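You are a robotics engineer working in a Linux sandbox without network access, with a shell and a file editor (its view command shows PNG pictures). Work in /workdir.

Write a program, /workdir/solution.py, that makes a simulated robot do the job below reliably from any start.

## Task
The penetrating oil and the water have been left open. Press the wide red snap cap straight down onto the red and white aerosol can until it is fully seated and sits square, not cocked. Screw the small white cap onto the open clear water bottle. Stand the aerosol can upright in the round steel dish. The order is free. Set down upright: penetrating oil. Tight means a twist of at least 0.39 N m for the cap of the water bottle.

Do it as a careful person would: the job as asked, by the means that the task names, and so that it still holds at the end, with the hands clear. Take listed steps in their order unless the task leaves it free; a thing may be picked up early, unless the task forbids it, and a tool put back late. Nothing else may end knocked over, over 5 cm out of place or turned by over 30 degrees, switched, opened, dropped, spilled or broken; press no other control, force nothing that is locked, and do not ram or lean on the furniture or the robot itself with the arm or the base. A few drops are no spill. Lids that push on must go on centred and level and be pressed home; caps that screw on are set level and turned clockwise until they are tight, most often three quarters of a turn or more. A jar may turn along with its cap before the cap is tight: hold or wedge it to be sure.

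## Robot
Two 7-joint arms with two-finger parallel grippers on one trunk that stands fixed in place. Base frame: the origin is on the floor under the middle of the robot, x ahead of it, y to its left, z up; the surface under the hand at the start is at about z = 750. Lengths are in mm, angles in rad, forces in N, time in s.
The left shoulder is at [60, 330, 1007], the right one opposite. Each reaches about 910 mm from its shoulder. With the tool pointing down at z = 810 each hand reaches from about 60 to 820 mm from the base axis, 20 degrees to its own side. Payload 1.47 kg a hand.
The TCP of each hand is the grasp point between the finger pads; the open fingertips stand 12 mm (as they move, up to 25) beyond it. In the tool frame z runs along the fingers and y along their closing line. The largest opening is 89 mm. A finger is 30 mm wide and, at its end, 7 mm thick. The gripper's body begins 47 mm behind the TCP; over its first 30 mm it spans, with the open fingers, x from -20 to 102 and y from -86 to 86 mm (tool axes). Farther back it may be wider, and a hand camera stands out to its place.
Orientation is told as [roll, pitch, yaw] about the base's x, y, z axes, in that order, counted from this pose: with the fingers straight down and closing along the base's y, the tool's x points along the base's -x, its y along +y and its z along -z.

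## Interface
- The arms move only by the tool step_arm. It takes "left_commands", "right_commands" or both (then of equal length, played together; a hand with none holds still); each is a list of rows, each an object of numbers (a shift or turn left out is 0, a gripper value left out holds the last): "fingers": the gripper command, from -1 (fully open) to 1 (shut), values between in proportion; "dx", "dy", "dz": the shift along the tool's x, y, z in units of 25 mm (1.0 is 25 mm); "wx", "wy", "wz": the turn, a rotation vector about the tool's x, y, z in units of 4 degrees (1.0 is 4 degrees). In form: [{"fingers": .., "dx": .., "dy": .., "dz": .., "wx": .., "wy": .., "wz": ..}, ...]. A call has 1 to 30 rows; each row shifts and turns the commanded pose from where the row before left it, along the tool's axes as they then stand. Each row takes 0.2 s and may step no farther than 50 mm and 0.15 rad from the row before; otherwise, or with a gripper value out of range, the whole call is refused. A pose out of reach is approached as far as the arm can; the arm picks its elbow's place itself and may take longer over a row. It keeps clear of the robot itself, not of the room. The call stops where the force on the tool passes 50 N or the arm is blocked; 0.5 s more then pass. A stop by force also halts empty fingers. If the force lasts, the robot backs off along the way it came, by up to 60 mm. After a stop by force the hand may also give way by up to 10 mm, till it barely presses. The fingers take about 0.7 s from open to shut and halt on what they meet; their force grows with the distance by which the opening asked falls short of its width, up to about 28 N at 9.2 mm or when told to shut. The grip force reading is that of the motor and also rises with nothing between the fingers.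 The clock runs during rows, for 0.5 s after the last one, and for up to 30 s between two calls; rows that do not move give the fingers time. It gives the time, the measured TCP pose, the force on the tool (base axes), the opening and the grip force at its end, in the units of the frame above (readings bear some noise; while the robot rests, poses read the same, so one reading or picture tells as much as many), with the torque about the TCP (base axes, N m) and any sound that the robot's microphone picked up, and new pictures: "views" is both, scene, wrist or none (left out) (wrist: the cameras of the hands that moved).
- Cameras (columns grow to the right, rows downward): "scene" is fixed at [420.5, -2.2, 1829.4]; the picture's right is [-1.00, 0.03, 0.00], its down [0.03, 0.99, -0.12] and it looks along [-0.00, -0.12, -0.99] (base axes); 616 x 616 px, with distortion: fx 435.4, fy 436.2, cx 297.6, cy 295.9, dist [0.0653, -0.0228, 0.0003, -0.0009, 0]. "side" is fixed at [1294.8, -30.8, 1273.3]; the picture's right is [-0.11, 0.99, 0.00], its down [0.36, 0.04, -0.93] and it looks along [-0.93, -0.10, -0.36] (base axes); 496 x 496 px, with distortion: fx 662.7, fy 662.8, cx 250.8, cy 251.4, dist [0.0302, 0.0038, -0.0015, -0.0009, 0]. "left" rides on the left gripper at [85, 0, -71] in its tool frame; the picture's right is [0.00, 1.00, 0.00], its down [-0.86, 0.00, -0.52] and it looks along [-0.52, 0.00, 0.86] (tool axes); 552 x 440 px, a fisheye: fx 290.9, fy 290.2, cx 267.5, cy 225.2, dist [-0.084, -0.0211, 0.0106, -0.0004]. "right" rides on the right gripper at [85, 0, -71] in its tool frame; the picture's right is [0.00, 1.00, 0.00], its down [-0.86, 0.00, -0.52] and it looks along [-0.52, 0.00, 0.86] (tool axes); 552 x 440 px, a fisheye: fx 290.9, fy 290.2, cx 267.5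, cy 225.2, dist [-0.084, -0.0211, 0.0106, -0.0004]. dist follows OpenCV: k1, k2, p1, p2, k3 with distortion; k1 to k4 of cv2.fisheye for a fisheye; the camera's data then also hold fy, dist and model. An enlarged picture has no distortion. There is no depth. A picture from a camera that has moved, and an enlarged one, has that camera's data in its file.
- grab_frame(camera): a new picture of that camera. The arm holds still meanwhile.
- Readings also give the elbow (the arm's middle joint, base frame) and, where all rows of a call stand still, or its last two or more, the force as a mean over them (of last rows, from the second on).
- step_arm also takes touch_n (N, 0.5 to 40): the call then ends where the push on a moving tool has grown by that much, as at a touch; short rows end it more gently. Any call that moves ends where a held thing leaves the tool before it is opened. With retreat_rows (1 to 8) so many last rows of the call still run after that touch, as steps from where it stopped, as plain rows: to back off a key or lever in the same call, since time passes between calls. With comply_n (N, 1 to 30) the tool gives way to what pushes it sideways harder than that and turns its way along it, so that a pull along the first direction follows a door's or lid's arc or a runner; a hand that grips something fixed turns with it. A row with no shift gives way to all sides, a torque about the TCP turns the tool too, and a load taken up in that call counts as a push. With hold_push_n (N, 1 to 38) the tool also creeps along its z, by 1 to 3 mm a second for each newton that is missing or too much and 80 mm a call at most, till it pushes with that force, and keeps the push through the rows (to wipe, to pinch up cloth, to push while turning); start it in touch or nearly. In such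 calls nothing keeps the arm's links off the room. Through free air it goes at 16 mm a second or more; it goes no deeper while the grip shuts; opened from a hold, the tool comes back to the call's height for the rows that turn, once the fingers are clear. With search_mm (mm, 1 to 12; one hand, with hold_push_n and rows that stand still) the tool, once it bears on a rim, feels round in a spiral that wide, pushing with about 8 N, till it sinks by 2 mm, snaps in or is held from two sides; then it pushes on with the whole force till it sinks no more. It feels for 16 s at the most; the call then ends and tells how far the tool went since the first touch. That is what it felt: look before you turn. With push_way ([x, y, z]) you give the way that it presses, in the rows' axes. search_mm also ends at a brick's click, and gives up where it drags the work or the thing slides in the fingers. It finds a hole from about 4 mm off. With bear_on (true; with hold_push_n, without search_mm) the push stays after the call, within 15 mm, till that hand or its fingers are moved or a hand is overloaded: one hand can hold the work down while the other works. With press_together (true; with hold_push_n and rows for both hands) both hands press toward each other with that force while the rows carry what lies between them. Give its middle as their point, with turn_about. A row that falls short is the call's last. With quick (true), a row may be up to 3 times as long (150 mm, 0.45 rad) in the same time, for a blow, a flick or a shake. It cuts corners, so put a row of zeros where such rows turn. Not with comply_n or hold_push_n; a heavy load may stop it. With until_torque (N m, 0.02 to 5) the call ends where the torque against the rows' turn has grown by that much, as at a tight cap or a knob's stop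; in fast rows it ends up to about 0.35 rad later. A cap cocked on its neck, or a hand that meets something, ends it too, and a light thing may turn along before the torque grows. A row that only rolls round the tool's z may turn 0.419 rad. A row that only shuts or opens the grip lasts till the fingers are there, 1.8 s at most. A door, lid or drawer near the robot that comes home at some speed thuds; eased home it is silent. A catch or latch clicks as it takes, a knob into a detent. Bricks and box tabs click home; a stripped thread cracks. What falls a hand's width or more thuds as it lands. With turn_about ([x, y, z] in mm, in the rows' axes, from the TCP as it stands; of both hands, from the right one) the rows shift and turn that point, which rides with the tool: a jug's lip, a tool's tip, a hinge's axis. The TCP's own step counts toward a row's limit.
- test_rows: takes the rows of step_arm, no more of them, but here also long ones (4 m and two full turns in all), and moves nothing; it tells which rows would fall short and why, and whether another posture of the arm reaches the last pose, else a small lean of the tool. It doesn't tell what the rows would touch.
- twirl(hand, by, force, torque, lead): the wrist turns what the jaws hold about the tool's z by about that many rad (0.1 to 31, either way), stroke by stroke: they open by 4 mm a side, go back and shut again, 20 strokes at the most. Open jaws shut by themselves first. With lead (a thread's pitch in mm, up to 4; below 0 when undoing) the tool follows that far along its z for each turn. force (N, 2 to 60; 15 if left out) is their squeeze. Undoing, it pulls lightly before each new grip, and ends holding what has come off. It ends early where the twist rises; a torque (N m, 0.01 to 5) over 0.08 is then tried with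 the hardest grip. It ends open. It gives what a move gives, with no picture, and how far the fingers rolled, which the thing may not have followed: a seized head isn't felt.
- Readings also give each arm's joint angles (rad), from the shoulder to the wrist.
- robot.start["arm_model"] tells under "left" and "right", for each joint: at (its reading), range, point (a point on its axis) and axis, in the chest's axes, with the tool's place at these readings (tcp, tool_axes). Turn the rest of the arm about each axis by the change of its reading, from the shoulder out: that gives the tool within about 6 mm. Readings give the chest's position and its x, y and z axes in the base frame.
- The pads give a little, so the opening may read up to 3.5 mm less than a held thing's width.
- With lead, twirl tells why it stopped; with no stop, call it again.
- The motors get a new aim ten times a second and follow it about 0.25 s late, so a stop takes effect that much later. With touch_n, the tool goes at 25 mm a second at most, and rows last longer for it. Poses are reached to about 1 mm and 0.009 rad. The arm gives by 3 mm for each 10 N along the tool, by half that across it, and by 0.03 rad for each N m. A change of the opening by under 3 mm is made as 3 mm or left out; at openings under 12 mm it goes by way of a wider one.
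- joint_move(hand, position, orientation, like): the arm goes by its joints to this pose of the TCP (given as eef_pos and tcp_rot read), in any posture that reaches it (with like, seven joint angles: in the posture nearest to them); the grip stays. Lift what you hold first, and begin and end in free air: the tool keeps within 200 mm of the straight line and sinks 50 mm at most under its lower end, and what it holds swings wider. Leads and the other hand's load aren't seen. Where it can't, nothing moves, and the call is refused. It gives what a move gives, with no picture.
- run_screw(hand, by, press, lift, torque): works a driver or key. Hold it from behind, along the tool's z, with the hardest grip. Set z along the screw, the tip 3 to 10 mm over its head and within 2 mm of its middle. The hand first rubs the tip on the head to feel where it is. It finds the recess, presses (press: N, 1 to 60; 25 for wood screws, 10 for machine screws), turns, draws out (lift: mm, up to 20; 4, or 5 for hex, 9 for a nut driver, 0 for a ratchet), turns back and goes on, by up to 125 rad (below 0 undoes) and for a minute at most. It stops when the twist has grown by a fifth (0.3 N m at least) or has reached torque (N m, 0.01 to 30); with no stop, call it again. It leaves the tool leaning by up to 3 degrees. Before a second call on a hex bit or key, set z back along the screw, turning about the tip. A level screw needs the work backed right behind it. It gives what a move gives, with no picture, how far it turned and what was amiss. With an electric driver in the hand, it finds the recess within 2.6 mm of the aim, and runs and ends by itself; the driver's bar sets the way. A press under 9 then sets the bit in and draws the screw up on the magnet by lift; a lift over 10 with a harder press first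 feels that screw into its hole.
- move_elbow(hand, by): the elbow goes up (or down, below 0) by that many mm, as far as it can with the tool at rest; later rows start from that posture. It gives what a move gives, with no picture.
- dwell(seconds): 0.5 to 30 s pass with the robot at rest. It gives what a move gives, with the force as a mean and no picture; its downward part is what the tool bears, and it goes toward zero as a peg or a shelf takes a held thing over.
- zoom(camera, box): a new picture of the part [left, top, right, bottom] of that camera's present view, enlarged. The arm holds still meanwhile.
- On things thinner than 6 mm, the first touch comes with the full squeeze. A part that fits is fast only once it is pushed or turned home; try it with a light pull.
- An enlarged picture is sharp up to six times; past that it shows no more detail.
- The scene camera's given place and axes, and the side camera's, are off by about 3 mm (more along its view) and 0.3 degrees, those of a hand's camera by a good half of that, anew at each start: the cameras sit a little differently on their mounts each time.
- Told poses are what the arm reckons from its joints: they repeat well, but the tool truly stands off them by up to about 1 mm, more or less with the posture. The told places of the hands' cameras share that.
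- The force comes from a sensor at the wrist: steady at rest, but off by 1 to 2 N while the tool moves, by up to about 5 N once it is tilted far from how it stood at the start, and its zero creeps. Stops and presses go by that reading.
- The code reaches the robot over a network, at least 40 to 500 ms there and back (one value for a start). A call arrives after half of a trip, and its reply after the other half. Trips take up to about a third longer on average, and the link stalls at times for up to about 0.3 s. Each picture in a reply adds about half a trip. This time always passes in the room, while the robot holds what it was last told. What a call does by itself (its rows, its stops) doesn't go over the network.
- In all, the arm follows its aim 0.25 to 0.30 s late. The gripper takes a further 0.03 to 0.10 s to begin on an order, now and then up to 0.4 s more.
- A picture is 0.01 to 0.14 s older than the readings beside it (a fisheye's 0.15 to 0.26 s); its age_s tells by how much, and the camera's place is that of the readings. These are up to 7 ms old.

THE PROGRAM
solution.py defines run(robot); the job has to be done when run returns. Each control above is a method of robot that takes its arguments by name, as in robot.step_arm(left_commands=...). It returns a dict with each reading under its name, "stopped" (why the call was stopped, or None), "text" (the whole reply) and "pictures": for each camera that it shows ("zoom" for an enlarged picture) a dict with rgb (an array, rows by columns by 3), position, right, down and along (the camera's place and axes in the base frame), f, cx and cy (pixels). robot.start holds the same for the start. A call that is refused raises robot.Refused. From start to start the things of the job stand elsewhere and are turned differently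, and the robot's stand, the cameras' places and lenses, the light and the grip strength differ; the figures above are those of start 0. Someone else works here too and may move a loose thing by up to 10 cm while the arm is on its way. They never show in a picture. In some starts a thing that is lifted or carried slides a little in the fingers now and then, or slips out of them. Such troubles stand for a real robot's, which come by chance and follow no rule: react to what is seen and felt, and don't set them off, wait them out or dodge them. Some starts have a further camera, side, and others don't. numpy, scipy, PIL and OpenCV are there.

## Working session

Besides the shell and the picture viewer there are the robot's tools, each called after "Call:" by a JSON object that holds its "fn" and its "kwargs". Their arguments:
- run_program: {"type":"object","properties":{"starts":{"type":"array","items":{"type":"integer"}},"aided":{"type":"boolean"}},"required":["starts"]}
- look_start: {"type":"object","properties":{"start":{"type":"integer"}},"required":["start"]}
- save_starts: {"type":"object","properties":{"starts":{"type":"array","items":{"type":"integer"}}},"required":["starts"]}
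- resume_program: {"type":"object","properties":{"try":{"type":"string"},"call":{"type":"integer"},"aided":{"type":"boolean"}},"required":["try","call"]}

Start 0 reads:
clock: 0.0
left_eef_pos: [385.2, 72.0, 1166.9]
left_tcp_rot: [-0.002, 0.0, 0.0]
left_ft_force: [0.0, 0.0, 0.0]
left_moment: [0.0, 0.0, 0.0]
left_width: 88.8
left_finger_force: 0.1
left_joint angles: [0.766, -0.161, -0.084, 1.637, -0.012, 1.663, -2.457]
left_elbow: [67.1, 329.7, 1305.0]
right_eef_pos: [436.0, -236.1, 1122.6]
right_tcp_rot: [-0.002, 0.002, 0.001]
right_ft_force: [0.0, 0.0, 0.0]
right_moment: [0.0, 0.0, 0.0]
right_width: 88.8
right_finger_force: 0.1
right_joint angles: [1.606, -0.644, -0.922, 1.857, -0.503, 1.695, -2.416]
right_elbow: [106.9, -479.0, 1259.9]
chest position: [0.0, 0.1, 1007.1]
chest axes: [[1.0, -0.0002, 0.0], [0.0002, 1.0, 0.0], [0.0, 0.0, 1.0]]
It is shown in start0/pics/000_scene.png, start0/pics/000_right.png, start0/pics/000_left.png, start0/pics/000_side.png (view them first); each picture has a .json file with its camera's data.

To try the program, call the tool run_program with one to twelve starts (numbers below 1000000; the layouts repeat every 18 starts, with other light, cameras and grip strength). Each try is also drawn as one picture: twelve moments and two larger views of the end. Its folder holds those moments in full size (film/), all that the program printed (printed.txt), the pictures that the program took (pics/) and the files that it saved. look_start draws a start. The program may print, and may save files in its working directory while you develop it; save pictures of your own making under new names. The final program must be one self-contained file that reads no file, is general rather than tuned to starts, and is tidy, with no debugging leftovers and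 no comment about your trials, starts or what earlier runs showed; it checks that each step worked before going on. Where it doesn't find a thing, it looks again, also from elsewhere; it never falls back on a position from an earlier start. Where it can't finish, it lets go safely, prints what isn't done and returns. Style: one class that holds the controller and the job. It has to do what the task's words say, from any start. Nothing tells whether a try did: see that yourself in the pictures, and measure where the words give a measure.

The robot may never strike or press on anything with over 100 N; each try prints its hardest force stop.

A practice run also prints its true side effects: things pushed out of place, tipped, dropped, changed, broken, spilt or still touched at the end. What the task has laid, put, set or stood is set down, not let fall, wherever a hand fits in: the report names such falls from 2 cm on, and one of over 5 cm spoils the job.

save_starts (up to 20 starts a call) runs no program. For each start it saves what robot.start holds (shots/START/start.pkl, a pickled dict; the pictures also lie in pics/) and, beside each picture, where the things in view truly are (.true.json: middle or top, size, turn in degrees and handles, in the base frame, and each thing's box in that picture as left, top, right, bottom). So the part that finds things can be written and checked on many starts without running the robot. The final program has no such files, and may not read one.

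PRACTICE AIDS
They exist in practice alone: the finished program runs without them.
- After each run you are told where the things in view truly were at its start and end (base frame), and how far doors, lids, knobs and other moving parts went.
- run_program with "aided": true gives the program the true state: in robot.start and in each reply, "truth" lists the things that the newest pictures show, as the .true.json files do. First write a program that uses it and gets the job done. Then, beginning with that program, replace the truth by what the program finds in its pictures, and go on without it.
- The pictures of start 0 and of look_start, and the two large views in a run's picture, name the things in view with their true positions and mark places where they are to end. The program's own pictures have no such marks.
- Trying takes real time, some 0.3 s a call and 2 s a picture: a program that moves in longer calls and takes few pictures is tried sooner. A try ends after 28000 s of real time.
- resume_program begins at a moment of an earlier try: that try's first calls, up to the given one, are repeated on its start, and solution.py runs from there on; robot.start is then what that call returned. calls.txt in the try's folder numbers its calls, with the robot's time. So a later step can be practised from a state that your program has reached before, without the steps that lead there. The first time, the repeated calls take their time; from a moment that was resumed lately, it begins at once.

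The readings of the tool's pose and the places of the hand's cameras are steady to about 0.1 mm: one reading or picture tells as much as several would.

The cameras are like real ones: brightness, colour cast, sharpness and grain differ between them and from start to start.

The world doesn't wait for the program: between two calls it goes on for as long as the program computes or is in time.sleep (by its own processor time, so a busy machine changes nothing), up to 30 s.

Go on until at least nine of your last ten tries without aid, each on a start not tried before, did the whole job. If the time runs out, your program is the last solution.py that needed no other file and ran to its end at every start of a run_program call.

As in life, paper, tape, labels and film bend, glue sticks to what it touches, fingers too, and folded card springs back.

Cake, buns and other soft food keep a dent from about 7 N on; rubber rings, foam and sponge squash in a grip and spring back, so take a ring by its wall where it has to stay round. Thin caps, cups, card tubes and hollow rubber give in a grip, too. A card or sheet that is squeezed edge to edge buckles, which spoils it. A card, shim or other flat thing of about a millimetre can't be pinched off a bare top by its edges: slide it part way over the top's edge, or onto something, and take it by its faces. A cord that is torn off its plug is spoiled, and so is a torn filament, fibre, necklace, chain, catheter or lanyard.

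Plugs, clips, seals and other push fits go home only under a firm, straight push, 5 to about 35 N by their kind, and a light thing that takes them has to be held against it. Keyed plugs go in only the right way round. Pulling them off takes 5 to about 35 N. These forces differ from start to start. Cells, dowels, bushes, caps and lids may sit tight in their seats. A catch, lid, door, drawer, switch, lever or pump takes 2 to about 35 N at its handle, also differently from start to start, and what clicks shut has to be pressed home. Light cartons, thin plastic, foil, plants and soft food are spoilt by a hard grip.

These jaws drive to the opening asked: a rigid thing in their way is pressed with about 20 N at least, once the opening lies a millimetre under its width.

```bash
cd /workdir; ls -laR . | head -50; cat start0/pics/*.json; nproc; free -g; python3 -c "import cv2, scipy, numpy; print(cv2.__version__, scipy.__version__, numpy.__version__)"
```

```text
.:
total 16
drwxr-xr-x  4 agent agent 4096 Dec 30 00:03 .
drwxr-xr-x 22 root  root  4096 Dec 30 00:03 ..
drwxr-xr-x  2 agent agent 4096 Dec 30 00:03 pics
drwxr-xr-x  3 agent agent 4096 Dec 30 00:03 start0

./pics:
total 8
drwxr-xr-x 2 agent agent 4096 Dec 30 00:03 .
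drwxr-xr-x 4 agent agent 4096 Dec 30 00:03 ..

./start0:
total 12
drwxr-xr-x 3 agent agent 4096 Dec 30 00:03 .
drwxr-xr-x 4 agent agent 4096 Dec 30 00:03 ..
drwxr-xr-x 2 agent agent 4096 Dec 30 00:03 pics

./start0/pics:
total 1352
drwxr-xr-x 2 agent agent   4096 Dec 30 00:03 .
drwxr-xr-x 3 agent agent   4096 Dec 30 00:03 ..
-rw-r--r-- 1 agent agent    270 Jan  1  1970 000_left.json
-rw-r--r-- 1 agent agent 285881 Jan  1  1970 000_left.png
-rw-r--r-- 1 agent agent    273 Jan  1  1970 000_right.json
-rw-r--r-- 1 agent agent 303076 Jan  1  1970 000_right.png
-rw-r--r-- 1 agent agent    271 Jan  1  1970 000_scene.json
-rw-r--r-- 1 agent agent 487960 Jan  1  1970 000_scene.png
-rw-r--r-- 1 agent agent    275 Jan  1  1970 000_side.json
-rw-r--r-- 1 agent agent 275081 Jan  1  1970 000_side.png
{"position": [299.7, 71.6, 1237.8], "right": [-0.0005, 1.0, -0.0011], "down": [0.8553, 0.001, 0.5181], "along": [0.5181, -0.0007, -0.8553], "f": 290.9, "cx": 267.5, "cy": 225.2, "fy": 290.2, "dist": [-0.084, -0.0211, 0.0106, -0.0004], "model": "fisheye", "age_s": 0.226}{"position": [351.5, -236.6, 1193.6], "right": [-0.0006, 1.0, -0.0012], "down": [0.8565, 0.0012, 0.5162], "along": [0.5162, -0.0008, -0.8565], "f": 290.9, "cx": 267.5, "cy": 225.2, "fy": 290.2, "dist": [-0.084, -0.0211, 0.0106, -0.0004], "model": "fisheye", "age_s": 0.232}{"position": [420.5, -2.2, 1829.4], "right": [-0.9996, 0.0282, 0.0], "down": [0.028, 0.9926, -0.1185], "along": [-0.0033, -0.1185, -0.993], "f": 435.4, "cx": 297.6, "cy": 295.9, "fy": 436.2, "dist": [0.0653, -0.0228, 0.0003, -0.0009, 0], "model": "radial", "age_s": 0.09}{"position": [1294.8, -30.8, 1273.3], "right": [-0.1098, 0.994, 0.0], "down": [0.3593, 0.0397, -0.9324], "along": [-0.9267, -0.1024, -0.3615], "f": 662.7, "cx": 250.8, "cy": 251.4, "fy": 662.8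, "dist": [0.0302, 0.0038, -0.0015, -0.0009, 0], "model": "radial", "age_s": 0.064}2
               total        used        free      shared  buff/cache   available
Mem:               3           0           3           0           0           3
Swap:              0           0           0
4.12.0 1.16.1 2.3.5
```

View /workdir/start0/pics/000_scene.png

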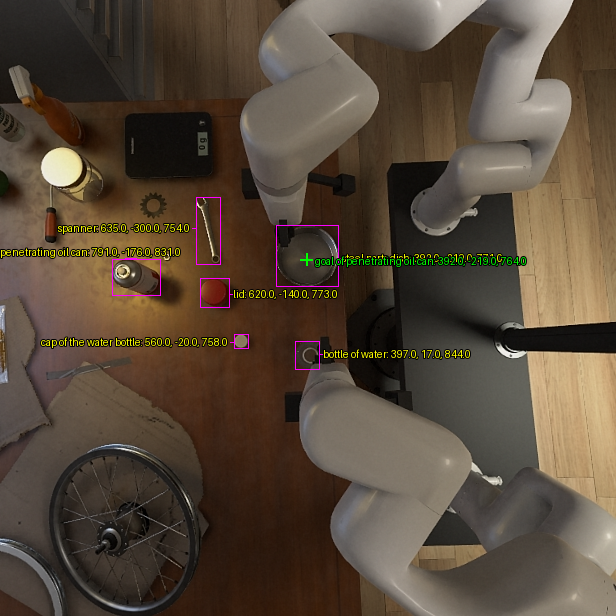

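View /workdir/start0/pics/000_right.png

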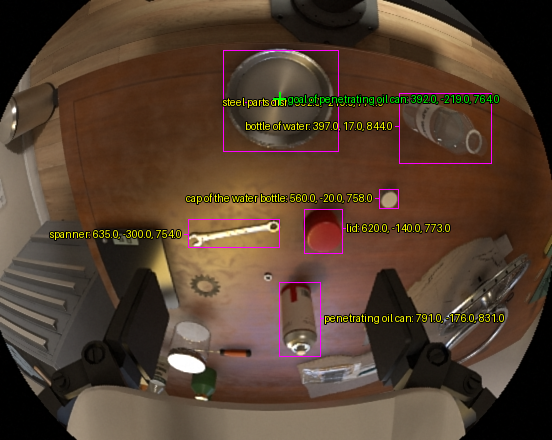

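View /workdir/start0/pics/000_left.png

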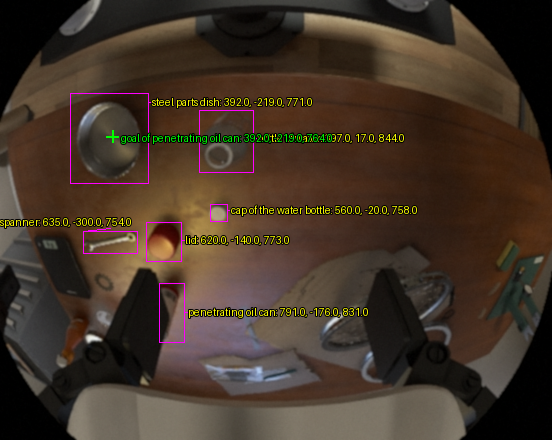

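View /workdir/start0/pics/000_side.png

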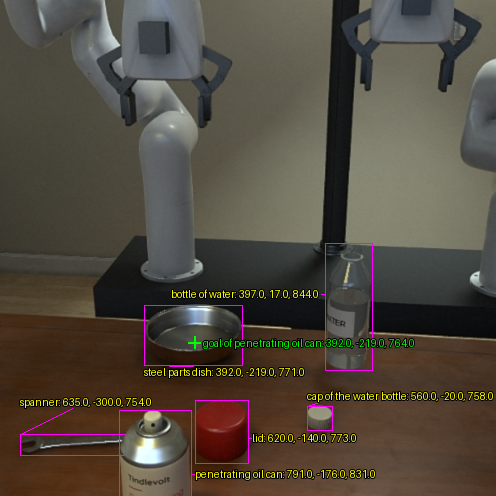

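Call:
{"fn": "save_starts", "kwargs": {"starts": [0,1,2,3,4,5,6,7,8,9,10,11,12,13,14,15,16,17]}}

```text
shots/0: start.pkl, pics/000_scene.true.json, pics/000_right.true.json, pics/000_left.true.json, pics/000_side.true.json
shots/1: start.pkl, pics/000_scene.true.json, pics/000_right.true.json, pics/000_left.true.json, pics/000_side.true.json
shots/2: start.pkl, pics/000_scene.true.json, pics/000_right.true.json, pics/000_left.true.json, pics/000_side.true.json
shots/3: start.pkl, pics/000_scene.true.json, pics/000_right.true.json, pics/000_left.true.json, pics/000_side.true.json
shots/4: start.pkl, pics/000_scene.true.json, pics/000_right.true.json, pics/000_left.true.json, pics/000_side.true.json
shots/5: start.pkl, pics/000_scene.true.json, pics/000_right.true.json, pics/000_left.true.json, pics/000_side.true.json
shots/6: start.pkl, pics/000_scene.true.json, pics/000_right.true.json, pics/000_left.true.json, pics/000_side.true.json
shots/7: start.pkl, pics/000_scene.true.json, pics/000_right.true.json, pics/000_left.true.json, pics/000_side.true.json
shots/8: start.pkl, pics/000_scene.true.json, pics/000_right.true.json, pics/000_left.true.json, pics/000_side.true.json
shots/9: start.pkl, pics/000_scene.true.json, pics/000_right.true.json, pics/000_left.true.json, pics/000_side.true.json
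shots/10: start.pkl, pics/000_scene.true.json, pics/000_right.true.json, pics/000_left.true.json, pics/000_side.true.json
shots/11: start.pkl, pics/000_scene.true.json, pics/000_right.true.json, pics/000_left.true.json, pics/000_side.true.json
shots/12: start.pkl, pics/000_scene.true.json, pics/000_right.true.json, pics/000_left.true.json, pics/000_side.true.json
shots/13: start.pkl, pics/000_scene.true.json, pics/000_right.true.json, pics/000_left.true.json, pics/000_side.true.json
shots/14: start.pkl, pics/000_scene.true.json, pics/000_right.true.json, pics/000_left.true.json, pics/000_side.true.json
shots/15: start.pkl, pics/000_scene.true.json, pics/000_right.true.json, pics/000_left.true.json, pics/000_side.true.json
shots/16: start.pkl, pics/000_scene.true.json, pics/000_right.true.json, pics/000_left.true.json, pics/000_side.true.json
shots/17: start.pkl, pics/000_scene.true.json, pics/000_right.true.json, pics/000_left.true.json, pics/000_side.true.json
```

```bash
cd /workdir; ls shots/0 shots/0/pics; cat shots/0/pics/000_scene.true.json; echo; python3 -c "
import pickle
s=pickle.load(open('shots/0/start.pkl','rb'))
for k,v in s.items():
    if k=='pictures':
        for c,p in v.items(): print(c,{a:(b if a!='rgb' else b.shape) for a,b in p.items()})
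    else: print(k,repr(v))
"
```

```text
shots/0:
pics
start.pkl

shots/0/pics:
000_left.json
000_left.png
000_left.true.json
000_right.json
000_right.png
000_right.true.json
000_scene.json
000_scene.png
000_scene.true.json
000_side.json
000_side.png
000_side.true.json
{"time_s": 0.0, "things": [{"name": "penetrating oil can", "centre": [791.0, -176.0, 831.0], "size": [66.0, 66.0, 162.0], "yaw": 106.0, "tilt": 0, "foot_top_z": [750.0, 911.0], "box": [112, 259, 160, 295]}, {"name": "bottle of water", "centre": [397.0, 17.0, 844.0], "size": [62.0, 62.0, 188.0], "yaw": 19.0, "tilt": 0, "foot_top_z": [750.0, 938.0], "box": [295, 341, 319, 369]}, {"name": "nipple dish", "top": [392.0, -219.0, 764.0], "size": [94.0, 94.0], "yaw": -41.0}, {"name": "steel parts dish", "centre": [392.0, -219.0, 771.0], "size": [150.0, 146.0, 42.0], "yaw": -41.0, "tilt": 0, "foot_top_z": [750.0, 792.0], "box": [276, 225, 338, 286]}, {"name": "lid", "centre": [620.0, -140.0, 773.0], "size": [66.0, 66.0, 46.0], "yaw": -90.0, "tilt": 0, "foot_top_z": [750.0, 795.0], "box": [200, 278, 229, 307]}, {"name": "spanner", "centre": [635.0, -300.0, 754.0], "size": [174.0, 30.0, 9.0], "yaw": -78.0, "tilt": 1, "foot_top_z": [748.0, 759.0], "handles": [[634.0, -301.0, 754.0]], "box": [196, 197, 220, 264]}, {"name": "cap of the water bottle", "centre": [560.0, -20.0, 758.0], "size": [32.0, 32.0, 16.0], "yaw": -90.0, "tilt": 0, "foot_top_z": [750.0, 766.0], "box": [234, 334, 248, 348]}]}
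stopped None
text 'clock: 0.0\nleft_eef_pos: [385.2, 72.0, 1166.9]\nleft_tcp_rot: [-0.002, 0.0, 0.0]\nleft_ft_force: [0.0, 0.0, 0.0]\nleft_moment: [0.0, 0.0, 0.0]\nleft_width: 88.8\nleft_finger_force: 0.1\nleft_joint angles: [0.766, -0.161, -0.084, 1.637, -0.012, 1.663, -2.457]\nleft_elbow: [67.1, 329.7, 1305.0]\nright_eef_pos: [436.0, -236.1, 1122.6]\nright_tcp_rot: [-0.002, 0.002, 0.001]\nright_ft_force: [0.0, 0.0, 0.0]\nright_moment: [0.0, 0.0, 0.0]\nright_width: 88.8\nright_finger_force: 0.1\nright_joint angles: [1.606, -0.644, -0.922, 1.857, -0.503, 1.695, -2.416]\nright_elbow: [106.9, -479.0, 1259.9]\nchest position: [0.0, 0.1, 1007.1]\nchest axes: [[1.0, -0.0002, 0.0], [0.0002, 1.0, 0.0], [0.0, 0.0, 1.0]]'
clock 0.0
left_eef_pos [385.2, 72.0, 1166.9]
left_tcp_rot [-0.002, 0.0, 0.0]
left_ft_force [0.0, 0.0, 0.0]
left_moment [0.0, 0.0, 0.0]
left_width 88.8
left_finger_force 0.1
left_joint angles [0.766, -0.161, -0.084, 1.637, -0.012, 1.663, -2.457]
left_elbow [67.1, 329.7, 1305.0]
right_eef_pos [436.0, -236.1, 1122.6]
right_tcp_rot [-0.002, 0.002, 0.001]
right_ft_force [0.0, 0.0, 0.0]
right_moment [0.0, 0.0, 0.0]
right_width 88.8
right_finger_force 0.1
right_joint angles [1.606, -0.644, -0.922, 1.857, -0.503, 1.695, -2.416]
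right_elbow [106.9, -479.0, 1259.9]
chest position [0.0, 0.1, 1007.1]
chest axes [[1.0, -0.0002, 0.0], [0.0002, 1.0, 0.0], [0.0, 0.0, 1.0]]
scene {'position': array([ 420.5,   -2.2, 1829.4]), 'right': array([-0.9996,  0.0282,  0.    ]), 'down': array([ 0.028 ,  0.9926, -0.1185]), 'along': array([-0.0033, -0.1185, -0.993 ]), 'f': 435.4, 'cx': 297.6, 'cy': 295.9, 'fy': 436.2, 'dist': array([ 0.0653, -0.0228,  0.0003, -0.0009,  0.    ]), 'model': 'radial', 'age_s': 0.09, 'rgb': (616, 616, 3)}
right {'position': array([ 351.5, -236.6, 1193.6]), 'right': array([-6.0e-04,  1.0e+00, -1.2e-03]), 'down': array([0.8565, 0.0012, 0.5162]), 'along': array([ 5.162e-01, -8.000e-04, -8.565e-01]), 'f': 290.9, 'cx': 267.5, 'cy': 225.2, 'fy': 290.2, 'dist': array([-0.084 , -0.0211,  0.0106, -0.0004]), 'model': 'fisheye', 'age_s': 0.232, 'rgb': (440, 552, 3)}
left {'position': array([ 299.7,   71.6, 1237.8]), 'right': array([-5.0e-04,  1.0e+00, -1.1e-03]), 'down': array([0.8553, 0.001 , 0.5181]), 'along': array([ 5.181e-01, -7.000e-04, -8.553e-01]), 'f': 290.9, 'cx': 267.5, 'cy': 225.2, 'fy': 290.2, 'dist': array([-0.084 , -0.0211,  0.0106, -0.0004]), 'model': 'fisheye', 'age_s': 0.226, 'rgb': (440, 552, 3)}
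side {'position': array([1294.8,  -30.8, 1273.3]), 'right': array([-0.1098,  0.994 ,  0.    ]), 'down': array([ 0.3593,  0.0397, -0.9324]), 'along': array([-0.9267, -0.1024, -0.3615]), 'f': 662.7, 'cx': 250.8, 'cy': 251.4, 'fy': 662.8, 'dist': array([ 0.0302,  0.0038, -0.0015, -0.0009,  0.    ]), 'model': 'radial', 'age_s': 0.064, 'rgb': (496, 496, 3)}
arm_model {'left': {'at': [0.76655, -0.16057, -0.0836, 1.63764, -0.01257, 1.6633, -2.45777], 'range': [[-3.05433, 3.05433], [-2.02458, 2.05949], [-3.05433, 3.05433], [-0.05236, 3.15905], [-3.05433, 3.05433], [-1.65806, 3.10669], [-3.05433, 3.05433]], 'point': [[60.0, 330.0, 0.0], [60.0, 330.0, 0.0], [26.3, 362.5, 289.2], [66.5, 329.8, 297.6], [326.1, 120.0, 406.6], [326.1, 120.0, 406.6], [385.1, 72.0, 309.7]], 'axis': [[0.0, 0.0, -1.0], [0.6937, 0.7203, 0.0], [0.1151, -0.1109, -0.9871], [0.6318, 0.775, -0.0134], [-0.7725, 0.6282, -0.0931], [0.631, 0.7758, -0.0008], [0.0, 0.001, 1.0]], 'slides': [False, False, False, False, False, False, False], 'tcp': [385.1, 71.8, 159.9], 'tool_axes': [[-1.0, -0.0011, 0.0], [-0.0011, 1.0, -0.001], [0.0, -0.001, -1.0]]}, 'right': {'at': [1.60553, -0.64368, -0.92136, 1.85755, -0.50213, 1.69506, -2.41571], 'range': [[-3.05433, 3.05433], [-2.02458, 2.05949], [-3.05433, 3.05433], [-0.05236, 3.15905], [-3.05433, 3.05433], [-1.65806, 3.10669], [-3.05433, 3.05433]], 'point': [[60.0, -330.0, 0.0], [60.0, -330.0, 0.0], [66.1, -505.7, 234.4], [107.0, -478.9, 253.4], [379.6, -286.3, 362.6], [379.6, -286.3, 362.6], [436.2, -235.9, 265.5]], 'axis': [[0.0, 0.0, 1.0], [-0.9994, -0.0347, 0.0], [0.0208, -0.5998, 0.7999], [-0.6265, 0.6157, 0.478], [0.7415, 0.6598, 0.122], [-0.6648, 0.747, 0.0003], [-0.0018, -0.0011, -1.0]], 'slides': [False, False, False, False, False, False, False], 'tcp': [435.9, -236.1,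 115.7], 'tool_axes': [[-1.0, -0.0013, 0.0018], [-0.0013, 1.0, -0.0011], [-0.0018, -0.0011, -1.0]]}}
```

```bash
cd /workdir; python3 -c "
import pickle,json,glob
import numpy as np
for i in range(18):
    s=pickle.load(open(f'shots/{i}/start.pkl','rb'))
    T={}
    for f in glob.glob(f'shots/{i}/pics/*.true.json'):
        for t in json.load(open(f))['things']: T[t['name']]=t
    print('---',i,list(s['pictures']),s['left_eef_pos'],s['right_eef_pos'],s['chest position'], s['pictures']['scene']['position'], s['pictures']['scene']['rgb'].shape,s['pictures']['left']['rgb'].shape,s['pictures']['left']['model'], s['pictures'].get('side',{}).get('position'))
    for n in sorted(T):
        t=T[n]; print('   ',n,t.get('centre',t.get('top')),t['size'],t.get('foot_top_z'),t['yaw'])
"
python3 -c "
from PIL import Image
for cam in ['scene']:
  for k in range(3):
    W=Image.new('RGB',(616*3,616*2))
    for j in range(6):
        im=Image.open(f'/workdir/shots/{k*6+j}/pics/000_{cam}.png'); W.paste(im,((j%3)*616,(j//3)*616))
    W.save(f'/tmp/m_{cam}{k}.png')
"
```

```text
--- 0 ['scene', 'right', 'left', 'side'] [385.2, 72.0, 1166.9] [436.0, -236.1, 1122.6] [0.0, 0.1, 1007.1] [ 420.5   -2.2 1829.4] (616, 616, 3) (440, 552, 3) fisheye [1294.8  -30.8 1273.3]
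    bottle of water [397.0, 17.0, 844.0] [62.0, 62.0, 188.0] [750.0, 938.0] 19.0
    cap of the water bottle [560.0, -20.0, 758.0] [32.0, 32.0, 16.0] [750.0, 766.0] -90.0
    lid [620.0, -140.0, 773.0] [66.0, 66.0, 46.0] [750.0, 795.0] -90.0
    nipple dish [392.0, -219.0, 764.0] [94.0, 94.0] None -41.0
    penetrating oil can [791.0, -176.0, 831.0] [66.0, 66.0, 162.0] [750.0, 911.0] 106.0
    spanner [635.0, -300.0, 754.0] [174.0, 30.0, 9.0] [748.0, 759.0] -78.0
    steel parts dish [392.0, -219.0, 771.0] [150.0, 146.0, 42.0] [750.0, 792.0] -41.0
--- 1 ['scene', 'right', 'left', 'side'] [350.0, 176.3, 1137.6] [377.0, -105.1, 1177.6] [-0.1, -0.1, 1007.1] [ 475.5  185.3 1691.1] (616, 616, 3) (440, 552, 3) fisheye [1129.5 -153.9 1199.7]
    bottle of water [512.0, 126.0, 844.0] [62.0, 62.0, 188.0] [750.0, 938.0] 126.0
    nipple dish [451.0, -148.0, 764.0] [94.0, 94.0] None 172.0
    penetrating oil can [531.0, 33.0, 831.0] [66.0, 66.0, 162.0] [750.0, 911.0] 2.0
    steel parts dish [451.0, -148.0, 771.0] [150.0, 146.0, 42.0] [750.0, 792.0] 172.0
--- 2 ['scene', 'right', 'left', 'side'] [415.9, 203.6, 1072.6] [418.1, -197.6, 1069.8] [0.1, -0.1, 1007.1] [ 557.6  114.8 2097.1] (616, 616, 3) (440, 552, 3) fisheye [ 883.  -615.6 1230.3]
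    bottle of water [532.0, 188.0, 844.0] [62.0, 62.0, 188.0] [750.0, 938.0] -23.0
    cap of the water bottle [660.0, -20.0, 758.0] [32.0, 32.0, 16.0] [750.0, 766.0] -90.0
    lid [720.0, -140.0, 773.0] [66.0, 66.0, 46.0] [750.0, 795.0] -90.0
    nipple dish [470.0, -75.0, 764.0] [94.0, 94.0] None 20.0
    penetrating oil can [758.0, -50.0, 831.0] [66.0, 66.0, 162.0] [750.0, 911.0] -77.0
    steel parts dish [470.0, -75.0, 771.0] [150.0, 146.0, 42.0] [750.0, 792.0] 20.0
--- 3 ['scene', 'right', 'left', 'side'] [371.4, 124.7, 1071.8] [392.3, -245.9, 1114.8] [-0.0, -0.0, 1006.8] [ 235.7  107.5 2218. ] (616, 616, 3) (440, 552, 3) fisheye [1176.8 -555.2 1276.6]
    axle nut [640.0, -235.0, 754.0] [15.0, 17.0, 9.0] [750.0, 759.0] -90.0
    bottle of water [284.0, 55.0, 844.0] [62.0, 62.0, 188.0] [750.0, 938.0] 173.0
    cap of the water bottle [460.0, -20.0, 758.0] [32.0, 32.0, 16.0] [750.0, 766.0] -90.0
    lid [520.0, -140.0, 773.0] [66.0, 66.0, 46.0] [750.0, 795.0] -90.0
    nipple dish [370.0, -229.0, 764.0] [94.0, 94.0] None -8.0
    penetrating oil can [809.0, -124.0, 831.0] [66.0, 66.0, 162.0] [750.0, 911.0] -120.0
    spanner [535.0, -300.0, 754.0] [174.0, 30.0, 9.0] [748.0, 759.0] -78.0Traceback (most recent call last):
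  File "<string>", line 11, in <module>
    t=T[n]; print('   ',n,t.get('centre',t.get('top')),t['size'],t.get('foot_top_z'),t['yaw'])
                                                       ~^^^^^^^^
KeyError: 'size'
```

```bash
cd /workdir; python3 -c "
import pickle,json,glob
import numpy as np
for i in range(18):
    s=pickle.load(open(f'shots/{i}/start.pkl','rb'))
    T={}
    for f in glob.glob(f'shots/{i}/pics/*.true.json'):
        for t in json.load(open(f))['things']: T[t['name']]=t
    print('---',i,list(s['pictures']),s['left_eef_pos'],s['right_eef_pos'],s['chest position'], s['pictures']['scene']['position'], s['pictures']['scene']['rgb'].shape,s['pictures']['left']['rgb'].shape,s['pictures']['left']['model'], s['pictures'].get('side',{}).get('position'))
    for n in sorted(T):
        t=T[n]
        if 'size' not in t: print('    ',t); continue
        if n=='nipple dish': continue
        print('   ',n,t.get('centre',t.get('top')),t['size'],t.get('foot_top_z'),t['yaw'])
"

```

```text
--- 0 ['scene', 'right', 'left', 'side'] [385.2, 72.0, 1166.9] [436.0, -236.1, 1122.6] [0.0, 0.1, 1007.1] [ 420.5   -2.2 1829.4] (616, 616, 3) (440, 552, 3) fisheye [1294.8  -30.8 1273.3]
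    bottle of water [397.0, 17.0, 844.0] [62.0, 62.0, 188.0] [750.0, 938.0] 19.0
    cap of the water bottle [560.0, -20.0, 758.0] [32.0, 32.0, 16.0] [750.0, 766.0] -90.0
    lid [620.0, -140.0, 773.0] [66.0, 66.0, 46.0] [750.0, 795.0] -90.0
    penetrating oil can [791.0, -176.0, 831.0] [66.0, 66.0, 162.0] [750.0, 911.0] 106.0
    spanner [635.0, -300.0, 754.0] [174.0, 30.0, 9.0] [748.0, 759.0] -78.0
    steel parts dish [392.0, -219.0, 771.0] [150.0, 146.0, 42.0] [750.0, 792.0] -41.0
--- 1 ['scene', 'right', 'left', 'side'] [350.0, 176.3, 1137.6] [377.0, -105.1, 1177.6] [-0.1, -0.1, 1007.1] [ 475.5  185.3 1691.1] (616, 616, 3) (440, 552, 3) fisheye [1129.5 -153.9 1199.7]
    bottle of water [512.0, 126.0, 844.0] [62.0, 62.0, 188.0] [750.0, 938.0] 126.0
    penetrating oil can [531.0, 33.0, 831.0] [66.0, 66.0, 162.0] [750.0, 911.0] 2.0
    steel parts dish [451.0, -148.0, 771.0] [150.0, 146.0, 42.0] [750.0, 792.0] 172.0
--- 2 ['scene', 'right', 'left', 'side'] [415.9, 203.6, 1072.6] [418.1, -197.6, 1069.8] [0.1, -0.1, 1007.1] [ 557.6  114.8 2097.1] (616, 616, 3) (440, 552, 3) fisheye [ 883.  -615.6 1230.3]
    bottle of water [532.0, 188.0, 844.0] [62.0, 62.0, 188.0] [750.0, 938.0] -23.0
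    cap of the water bottle [660.0, -20.0, 758.0] [32.0, 32.0, 16.0] [750.0, 766.0] -90.0
    lid [720.0, -140.0, 773.0] [66.0, 66.0, 46.0] [750.0, 795.0] -90.0
    penetrating oil can [758.0, -50.0, 831.0] [66.0, 66.0, 162.0] [750.0, 911.0] -77.0
    steel parts dish [470.0, -75.0, 771.0] [150.0, 146.0, 42.0] [750.0, 792.0] 20.0
--- 3 ['scene', 'right', 'left', 'side'] [371.4, 124.7, 1071.8] [392.3, -245.9, 1114.8] [-0.0, -0.0, 1006.8] [ 235.7  107.5 2218. ] (616, 616, 3) (440, 552, 3) fisheye [1176.8 -555.2 1276.6]
    axle nut [640.0, -235.0, 754.0] [15.0, 17.0, 9.0] [750.0, 759.0] -90.0
    bottle of water [284.0, 55.0, 844.0] [62.0, 62.0, 188.0] [750.0, 938.0] 173.0
    cap of the water bottle [460.0, -20.0, 758.0] [32.0, 32.0, 16.0] [750.0, 766.0] -90.0
    lid [520.0, -140.0, 773.0] [66.0, 66.0, 46.0] [750.0, 795.0] -90.0
    penetrating oil can [809.0, -124.0, 831.0] [66.0, 66.0, 162.0] [750.0, 911.0] -120.0
    spanner [535.0, -300.0, 754.0] [174.0, 30.0, 9.0] [748.0, 759.0] -78.0
     {'name': 'spoke 2 anticlockwise of the valve hole', 'centre': [627.0, 383.0, 862.0], 'moves': 'turns', 'axis': [0.28, 0.18, 0.94], 'pivot': [695.0, 356.0, 864.0], 'now': -0.0, 'shut_open': [0.0, 25.0], 'box': [420, 287, 440, 310]}
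     {'name': 'spoke 3 anticlockwise of the valve hole', 'centre': [621.0, 358.0, 842.0], 'moves': 'turns', 'axis': [0.28, 0.18, 0.94], 'pivot': [684.0, 340.0, 811.0], 'now': -0.0, 'shut_open': [0.0, 25.0]}
     {'name': 'spoke 4 anticlockwise of the valve hole', 'centre': [628.0, 367.0, 867.0], 'moves': 'turns', 'axis': [0.28, 0.18, 0.94], 'pivot': [694.0, 396.0, 857.0], 'now': -0.0, 'shut_open': [0.0, 25.0]}
     {'name': 'spoke 5 anticlockwise of the valve hole', 'centre': [624.0, 342.0, 842.0], 'moves': 'turns', 'axis': [0.28, 0.18, 0.94], 'pivot': [674.0, 380.0, 807.0], 'now': 0.0, 'shut_open': [0.0, 25.0]}
     {'name': 'spoke 6 anticlockwise of the valve hole', 'centre': [656.0, 309.0, 867.0], 'moves': 'turns', 'axis': [0.28, 0.18, 0.94], 'pivot': [720.0, 343.0, 859.0], 'now': -0.0, 'shut_open': [0.0, 25.0]}
     {'name': 'spoke 7 anticlockwise of the valve hole', 'centre': [665.0, 292.0, 842.0], 'moves': 'turns', 'axis': [0.28, 0.18, 0.94], 'pivot': [711.0, 333.0, 804.0], 'now': 0.0, 'shut_open': [0.0, 25.0]}
     {'name': 'spoke 8 anticlockwise of the valve hole', 'centre': [669.0, 299.0, 868.0], 'moves': 'turns', 'axis': [0.28, 0.18, 0.94], 'pivot': [688.0, 369.0, 864.0], 'now': 0.0, 'shut_open': [0.0, 25.0]}
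     {'name': 'spoke 9 anticlockwise of the valve hole', 'centre': [678.0, 284.0, 836.0], 'moves': 'turns', 'axis': [0.28, 0.18, 0.94], 'pivot': [675.0, 352.0, 812.0], 'now': 0.0, 'shut_open': [0.0, 25.0]}
    steel parts dish [370.0, -229.0, 771.0] [150.0, 146.0, 42.0] [750.0, 792.0] -8.0
--- 4 ['scene', 'right', 'left', 'side'] [375.9, 110.5, 1146.8] [361.4, -150.4, 1178.1] [-0.0, 0.1, 1007.1] [ 498.7   74.6 1746.3] (616, 616, 3) (440, 552, 3) fisheye [ 258.3  621.5 1253.5]
    bottle of water [471.0, 49.0, 844.0] [62.0, 62.0, 188.0] [750.0, 938.0] -47.0
    penetrating oil can [589.0, -41.0, 831.0] [66.0, 66.0, 162.0] [750.0, 911.0] -105.0
    steel parts dish [506.0, -216.0, 771.0] [150.0, 146.0, 42.0] [750.0, 792.0] 109.0
--- 5 ['scene', 'right', 'left', 'side'] [355.7, 164.0, 1159.7] [418.8, -197.8, 1082.2] [-0.1, 0.0, 1007.0] [ 445.    81.6 2123.5] (616, 616, 3) (440, 552, 3) fisheye [ 919.3  627.7 1121.2]
    bottle of water [448.0, 85.0, 844.0] [62.0, 62.0, 188.0] [750.0, 938.0] -24.0
    cap of the water bottle [560.0, 30.0, 758.0] [32.0, 32.0, 16.0] [750.0, 766.0] -90.0
    lid [620.0, -90.0, 773.0] [66.0, 66.0, 46.0] [750.0, 795.0] -90.0
    penetrating oil can [732.0, -64.0, 831.0] [66.0, 66.0, 162.0] [750.0, 911.0] 156.0
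    spanner [635.0, -250.0, 754.0] [174.0, 30.0, 9.0] [748.0, 759.0] -78.0
    steel parts dish [441.0, -163.0, 771.0] [150.0, 146.0, 42.0] [750.0, 792.0] 27.0
--- 6 ['scene', 'right', 'left', 'side'] [345.1, 185.5, 1122.3] [365.5, -141.3, 1085.0] [0.0, 0.1, 1007.0] [ 695.8 -262.9 1805.6] (616, 616, 3) (440, 552, 3) fisheye [ -19.   667.  1126.2]
    bottle of water [532.0, 182.0, 844.0] [62.0, 62.0, 188.0] [750.0, 938.0] 103.0
    cap of the water bottle [610.0, 30.0, 758.0] [32.0, 32.0, 16.0] [750.0, 766.0] -90.0
    lid [670.0, -90.0, 773.0] [66.0, 66.0, 46.0] [750.0, 795.0] -90.0
    penetrating oil can [883.0, -157.0, 831.0] [66.0, 66.0, 162.0] [750.0, 911.0] 155.0
    steel parts dish [428.0, 42.0, 771.0] [150.0, 146.0, 42.0] [750.0, 792.0] -80.0
--- 7 ['scene', 'right', 'left', 'side'] [362.5, 148.1, 1139.0] [365.2, -141.2, 1176.8] [0.1, 0.0, 1006.9] [ 549.1   74.1 1755.2] (616, 616, 3) (440, 552, 3) fisheye [1048.1  552.1 1122.3]
    bottle of water [557.0, 134.0, 844.0] [62.0, 62.0, 188.0] [750.0, 938.0] -136.0
    penetrating oil can [783.0, -49.0, 831.0] [66.0, 66.0, 162.0] [750.0, 911.0] -25.0
    steel parts dish [474.0, -142.0, 771.0] [150.0, 146.0, 42.0] [750.0, 792.0] -26.0
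--- 8 ['scene', 'right', 'left', 'side'] [398.1, 235.3, 1082.4] [378.7, -100.9, 1079.9] [-0.0, -0.0, 1006.9] [ 442.1  174.  1824.2] (616, 616, 3) (440, 552, 3) fisheye [1202.4  258.  1326.4]
    bottle of water [416.0, 151.0, 844.0] [62.0, 62.0, 188.0] [750.0, 938.0] 93.0
    cap of the water bottle [460.0, 80.0, 758.0] [32.0, 32.0, 16.0] [750.0, 766.0] -90.0
    lid [520.0, -40.0, 773.0] [66.0, 66.0, 46.0] [750.0, 795.0] -90.0
    penetrating oil can [774.0, 21.0, 831.0] [66.0, 66.0, 162.0] [750.0, 911.0] -49.0
    spanner [535.0, -200.0, 754.0] [174.0, 30.0, 9.0] [748.0, 759.0] -78.0
     {'name': 'spoke 3 anticlockwise of the valve hole', 'centre': [621.0, 458.0, 842.0], 'moves': 'turns', 'axis': [0.28, 0.18, 0.94], 'pivot': [684.0, 440.0, 811.0], 'now': -0.0, 'shut_open': [0.0, 25.0]}
     {'name': 'spoke 4 anticlockwise of the valve hole', 'centre': [628.0, 467.0, 867.0], 'moves': 'turns', 'axis': [0.28, 0.18, 0.94], 'pivot': [694.0, 496.0, 857.0], 'now': -0.0, 'shut_open': [0.0, 25.0]}
     {'name': 'spoke 5 anticlockwise of the valve hole', 'centre': [624.0, 442.0, 842.0], 'moves': 'turns', 'axis': [0.28, 0.18, 0.94], 'pivot': [674.0, 480.0, 807.0], 'now': 0.0, 'shut_open': [0.0, 25.0]}
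     {'name': 'spoke 6 anticlockwise of the valve hole', 'centre': [656.0, 409.0, 867.0], 'moves': 'turns', 'axis': [0.28, 0.18, 0.94], 'pivot': [720.0, 443.0, 859.0], 'now': -0.0, 'shut_open': [0.0, 25.0]}
     {'name': 'spoke 7 anticlockwise of the valve hole', 'centre': [665.0, 392.0, 842.0], 'moves': 'turns', 'axis': [0.28, 0.18, 0.94], 'pivot': [711.0, 433.0, 804.0], 'now': 0.0, 'shut_open': [0.0, 25.0]}
     {'name': 'spoke 8 anticlockwise of the valve hole', 'centre': [669.0, 399.0, 868.0], 'moves': 'turns', 'axis': [0.28, 0.18, 0.94], 'pivot': [689.0, 469.0, 864.0], 'now': 0.0, 'shut_open': [0.0, 25.0]}
    spoke nipple [715.0, 313.0, 854.0] [6.0, 6.0, 14.0] [849.0, 858.0] 21.0
    steel parts dish [333.0, -133.0, 771.0] [150.0, 146.0, 42.0] [750.0, 792.0] 59.0
--- 9 ['scene', 'right', 'left', 'side'] [367.7, 133.2, 1132.8] [342.6, -190.3, 1137.4] [0.2, 0.2, 1007.2] [ 486.4 -368.6 1758. ] (616, 616, 3) (440, 552, 3) fisheye [1152.3  404.1 1142.6]
    bottle of water [423.0, 86.0, 844.0] [62.0, 62.0, 188.0] [750.0, 938.0] -169.0
    cap of the water bottle [560.0, 30.0, 758.0] [32.0, 32.0, 16.0] [750.0, 766.0] -90.0
    penetrating oil can [737.0, -120.0, 831.0] [66.0, 66.0, 162.0] [750.0, 911.0] -124.0
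    steel parts dish [442.0, -209.0, 771.0] [150.0, 146.0, 42.0] [750.0, 792.0] -77.0
--- 10 ['scene', 'right', 'left', 'side'] [377.4, 104.9, 1121.9] [348.8, -177.6, 1112.8] [0.1, 0.1, 1007.1] [ 213.8  204.9 2170.4] (616, 616, 3) (440, 552, 3) fisheye [ 905.1  693.5 1230.9]
    bottle of water [313.0, 194.0, 844.0] [62.0, 62.0, 188.0] [750.0, 938.0] 143.0
    cap of the water bottle [460.0, -20.0, 758.0] [32.0, 32.0, 16.0] [750.0, 766.0] -90.0
    lid [520.0, -140.0, 773.0] [66.0, 66.0, 46.0] [750.0, 795.0] -90.0
    penetrating oil can [720.0, -146.0, 831.0] [66.0, 66.0, 162.0] [750.0, 911.0] -133.0
    spanner [535.0, -300.0, 754.0] [174.0, 30.0, 9.0] [748.0, 759.0] -78.0
     {'name': 'spoke 4 anticlockwise of the valve hole', 'centre': [628.0, 368.0, 867.0], 'moves': 'turns', 'axis': [0.28, 0.18, 0.94], 'pivot': [694.0, 396.0, 857.0], 'now': -0.0, 'shut_open': [0.0, 25.0], 'box': [408, 272, 417, 311]}
     {'name': 'spoke 5 anticlockwise of the valve hole', 'centre': [624.0, 342.0, 842.0], 'moves': 'turns', 'axis': [0.28, 0.18, 0.94], 'pivot': [674.0, 380.0, 807.0], 'now': 0.0, 'shut_open': [0.0, 25.0]}
     {'name': 'spoke 6 anticlockwise of the valve hole', 'centre': [656.0, 309.0, 867.0], 'moves': 'turns', 'axis': [0.28, 0.18, 0.94], 'pivot': [720.0, 343.0, 859.0], 'now': -0.0, 'shut_open': [0.0, 25.0]}
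     {'name': 'spoke 7 anticlockwise of the valve hole', 'centre': [665.0, 292.0, 842.0], 'moves': 'turns', 'axis': [0.28, 0.18, 0.94], 'pivot': [711.0, 334.0, 804.0], 'now': 0.0, 'shut_open': [0.0, 25.0]}
     {'name': 'spoke 8 anticlockwise of the valve hole', 'centre': [668.0, 299.0, 868.0], 'moves': 'turns', 'axis': [0.28, 0.18, 0.94], 'pivot': [688.0, 369.0, 864.0], 'now': 0.0, 'shut_open': [0.0, 25.0]}
    spoke nipple [561.0, 409.0, 863.0] [6.0, 6.0, 14.0] [858.0, 868.0] 42.0
    steel parts dish [299.0, -78.0, 771.0] [150.0, 146.0, 42.0] [750.0, 792.0] 32.0
--- 11 ['scene', 'right', 'left', 'side'] [343.5, 188.2, 1126.9] [374.3, -116.8, 1160.1] [0.1, 0.0, 1007.3] [ 652.1   97.1 2111.8] (616, 616, 3) (440, 552, 3) fisheye [ 985.7 -588.3 1115.8]
    bottle of water [542.0, 105.0, 844.0] [62.0, 62.0, 188.0] [750.0, 938.0] 101.0
    penetrating oil can [779.0, -39.0, 831.0] [66.0, 66.0, 162.0] [750.0, 911.0] 14.0
    steel parts dish [422.0, -72.0, 771.0] [150.0, 146.0, 42.0] [750.0, 792.0] -118.0
--- 12 ['scene', 'right', 'left', 'side'] [423.4, 187.6, 1073.8] [355.7, -164.1, 1108.4] [-0.0, 0.0, 1006.9] [ 255.4   91.1 1834.6] (616, 616, 3) (440, 552, 3) fisheye [ 263.7  819.6 1267.3]
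    bottle of water [299.0, 122.0, 844.0] [62.0, 62.0, 188.0] [750.0, 938.0] 178.0
    cap of the water bottle [460.0, 80.0, 758.0] [32.0, 32.0, 16.0] [750.0, 766.0] -90.0
    lid [520.0, -40.0, 773.0] [66.0, 66.0, 46.0] [750.0, 795.0] -90.0
    penetrating oil can [784.0, -19.0, 831.0] [66.0, 66.0, 162.0] [750.0, 911.0] -38.0
    spanner [535.0, -200.0, 754.0] [174.0, 30.0, 9.0] [748.0, 759.0] -78.0
     {'name': 'spoke 3 anticlockwise of the valve hole', 'centre': [621.0, 458.0, 842.0], 'moves': 'turns', 'axis': [0.28, 0.18, 0.94], 'pivot': [684.0, 440.0, 811.0], 'now': -0.0, 'shut_open': [0.0, 25.0], 'box': [409, 268, 446, 295]}
     {'name': 'spoke 4 anticlockwise of the valve hole', 'centre': [628.0, 467.0, 867.0], 'moves': 'turns', 'axis': [0.28, 0.18, 0.94], 'pivot': [694.0, 496.0, 857.0], 'now': -0.0, 'shut_open': [0.0, 25.0], 'box': [437, 270, 443, 313]}
     {'name': 'spoke 5 anticlockwise of the valve hole', 'centre': [624.0, 442.0, 842.0], 'moves': 'turns', 'axis': [0.28, 0.18, 0.94], 'pivot': [674.0, 480.0, 807.0], 'now': 0.0, 'shut_open': [0.0, 25.0]}
     {'name': 'spoke 6 anticlockwise of the valve hole', 'centre': [656.0, 409.0, 867.0], 'moves': 'turns', 'axis': [0.28, 0.18, 0.94], 'pivot': [720.0, 443.0, 859.0], 'now': -0.0, 'shut_open': [0.0, 25.0]}
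     {'name': 'spoke 7 anticlockwise of the valve hole', 'centre': [665.0, 392.0, 842.0], 'moves': 'turns', 'axis': [0.28, 0.18, 0.94], 'pivot': [711.0, 433.0, 804.0], 'now': 0.0, 'shut_open': [0.0, 25.0]}
     {'name': 'spoke 8 anticlockwise of the valve hole', 'centre': [669.0, 399.0, 868.0], 'moves': 'turns', 'axis': [0.28, 0.18, 0.94], 'pivot': [689.0, 469.0, 864.0], 'now': 0.0, 'shut_open': [0.0, 25.0]}
     {'name': 'spoke 9 anticlockwise of the valve hole', 'centre': [678.0, 384.0, 836.0], 'moves': 'turns', 'axis': [0.28, 0.18, 0.94], 'pivot': [675.0, 452.0, 812.0], 'now': 0.0, 'shut_open': [0.0, 25.0]}
    spoke nipple [648.0, 331.0, 870.0] [6.0, 6.0, 14.0] [866.0, 875.0] 22.0
    steel parts dish [273.0, -110.0, 771.0] [150.0, 146.0, 42.0] [750.0, 792.0] -124.0
--- 13 ['scene', 'right', 'left', 'side'] [342.8, 188.5, 1178.6] [382.9, -83.4, 1150.8] [0.2, 0.1, 1007.1] [ 584.6  263.3 1745.4] (616, 616, 3) (440, 552, 3) fisheye [ 979.7 -430.2 1162.4]
    bottle of water [507.0, 304.0, 844.0] [62.0, 62.0, 188.0] [750.0, 938.0] -168.0
    cap of the water bottle [560.0, 30.0, 758.0] [32.0, 32.0, 16.0] [750.0, 766.0] -90.0
    lid [620.0, -90.0, 773.0] [66.0, 66.0, 46.0] [750.0, 795.0] -90.0
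    penetrating oil can [678.0, 9.0, 831.0] [66.0, 66.0, 162.0] [750.0, 911.0] 100.0
    steel parts dish [413.0, -32.0, 771.0] [150.0, 146.0, 42.0] [750.0, 792.0] -67.0
--- 14 ['scene', 'right', 'left', 'side'] [370.1, 128.0, 1106.6] [393.2, -243.0, 1092.3] [0.1, -0.1, 1006.8] [ 485.9   19.3 1798.8] (616, 616, 3) (440, 552, 3) fisheye [1213.   286.9 1204.4]
    bottle of water [443.0, 68.0, 844.0] [62.0, 62.0, 188.0] [750.0, 938.0] -131.0
    cap of the water bottle [610.0, -20.0, 758.0] [32.0, 32.0, 16.0] [750.0, 766.0] -90.0
    lid [670.0, -140.0, 773.0] [66.0, 66.0, 46.0] [750.0, 795.0] -90.0
    penetrating oil can [759.0, -137.0, 831.0] [66.0, 66.0, 162.0] [750.0, 911.0] 19.0
    steel parts dish [451.0, -120.0, 771.0] [150.0, 146.0, 42.0] [750.0, 792.0] 79.0
--- 15 ['scene', 'right', 'left', 'side'] [367.5, 134.6, 1076.3] [436.6, -233.7, 1077.5] [0.0, 0.1, 1007.1] [ 378.8   53.2 2250.8] (616, 616, 3) (440, 552, 3) fisheye [1153.6  532.  1118.9]
    axle nut [640.0, -235.0, 754.0] [15.0, 17.0, 9.0] [750.0, 759.0] -90.0
    bottle of water [267.0, 81.0, 844.0] [62.0, 62.0, 188.0] [750.0, 938.0] 139.0
    cap of the water bottle [460.0, -20.0, 758.0] [32.0, 32.0, 16.0] [750.0, 766.0] -90.0
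    lid [520.0, -140.0, 773.0] [66.0, 66.0, 46.0] [750.0, 795.0] -90.0
    penetrating oil can [821.0, -111.0, 831.0] [66.0, 66.0, 162.0] [750.0, 911.0] -150.0
    spanner [535.0, -300.0, 754.0] [174.0, 30.0, 9.0] [748.0, 759.0] -78.0
     {'name': 'spoke 3 anticlockwise of the valve hole', 'centre': [621.0, 358.0, 842.0], 'moves': 'turns', 'axis': [0.28, 0.18, 0.94], 'pivot': [684.0, 340.0, 811.0], 'now': -0.0, 'shut_open': [0.0, 25.0]}
     {'name': 'spoke 4 anticlockwise of the valve hole', 'centre': [628.0, 367.0, 867.0], 'moves': 'turns', 'axis': [0.28, 0.18, 0.94], 'pivot': [694.0, 396.0, 857.0], 'now': -0.0, 'shut_open': [0.0, 25.0]}
     {'name': 'spoke 5 anticlockwise of the valve hole', 'centre': [624.0, 342.0, 842.0], 'moves': 'turns', 'axis': [0.28, 0.18, 0.94], 'pivot': [674.0, 380.0, 807.0], 'now': 0.0, 'shut_open': [0.0, 25.0]}
     {'name': 'spoke 6 anticlockwise of the valve hole', 'centre': [656.0, 309.0, 867.0], 'moves': 'turns', 'axis': [0.28, 0.18, 0.94], 'pivot': [720.0, 343.0, 859.0], 'now': -0.0, 'shut_open': [0.0, 25.0]}
     {'name': 'spoke 7 anticlockwise of the valve hole', 'centre': [665.0, 292.0, 842.0], 'moves': 'turns', 'axis': [0.28, 0.18, 0.94], 'pivot': [711.0, 333.0, 804.0], 'now': 0.0, 'shut_open': [0.0, 25.0]}
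     {'name': 'spoke 8 anticlockwise of the valve hole', 'centre': [669.0, 299.0, 868.0], 'moves': 'turns', 'axis': [0.28, 0.18, 0.94], 'pivot': [688.0, 369.0, 864.0], 'now': 0.0, 'shut_open': [0.0, 25.0]}
    spoke nipple [680.0, 218.0, 863.0] [6.0, 6.0, 14.0] [857.0, 868.0] 40.0
    steel parts dish [336.0, -123.0, 771.0] [150.0, 146.0, 42.0] [750.0, 792.0] 88.0
--- 16 ['scene', 'right', 'left', 'side'] [373.8, 117.2, 1164.4] [360.7, -152.5, 1145.8] [0.1, -0.1, 1007.1] [ 580.4   51.  1760.3] (616, 616, 3) (440, 552, 3) fisheye [ 694.9 -748.3 1111.2]
    bottle of water [537.0, 133.0, 844.0] [62.0, 62.0, 188.0] [750.0, 938.0] -64.0
    penetrating oil can [780.0, -83.0, 831.0] [66.0, 66.0, 162.0] [750.0, 911.0] -30.0
    steel parts dish [472.0, -100.0, 771.0] [150.0, 146.0, 42.0] [750.0, 792.0] 164.0
--- 17 ['scene', 'right', 'left', 'side'] [377.4, 104.8, 1125.6] [400.2, -285.6, 1174.9] [0.2, -0.0, 1007.1] [ 464.5   -4.9 1821.7] (616, 616, 3) (440, 552, 3) fisheye [ 1080.8 -1021.   1443.5]
    bottle of water [491.0, 45.0, 844.0] [62.0, 62.0, 188.0] [750.0, 938.0] 158.0
    cap of the water bottle [560.0, 30.0, 758.0] [32.0, 32.0, 16.0] [750.0, 766.0] -90.0
    penetrating oil can [814.0, -166.0, 831.0] [66.0, 66.0, 162.0] [750.0, 911.0] -145.0
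    steel parts dish [357.0, -201.0, 771.0] [150.0, 146.0, 42.0] [750.0, 792.0] -89.0
```

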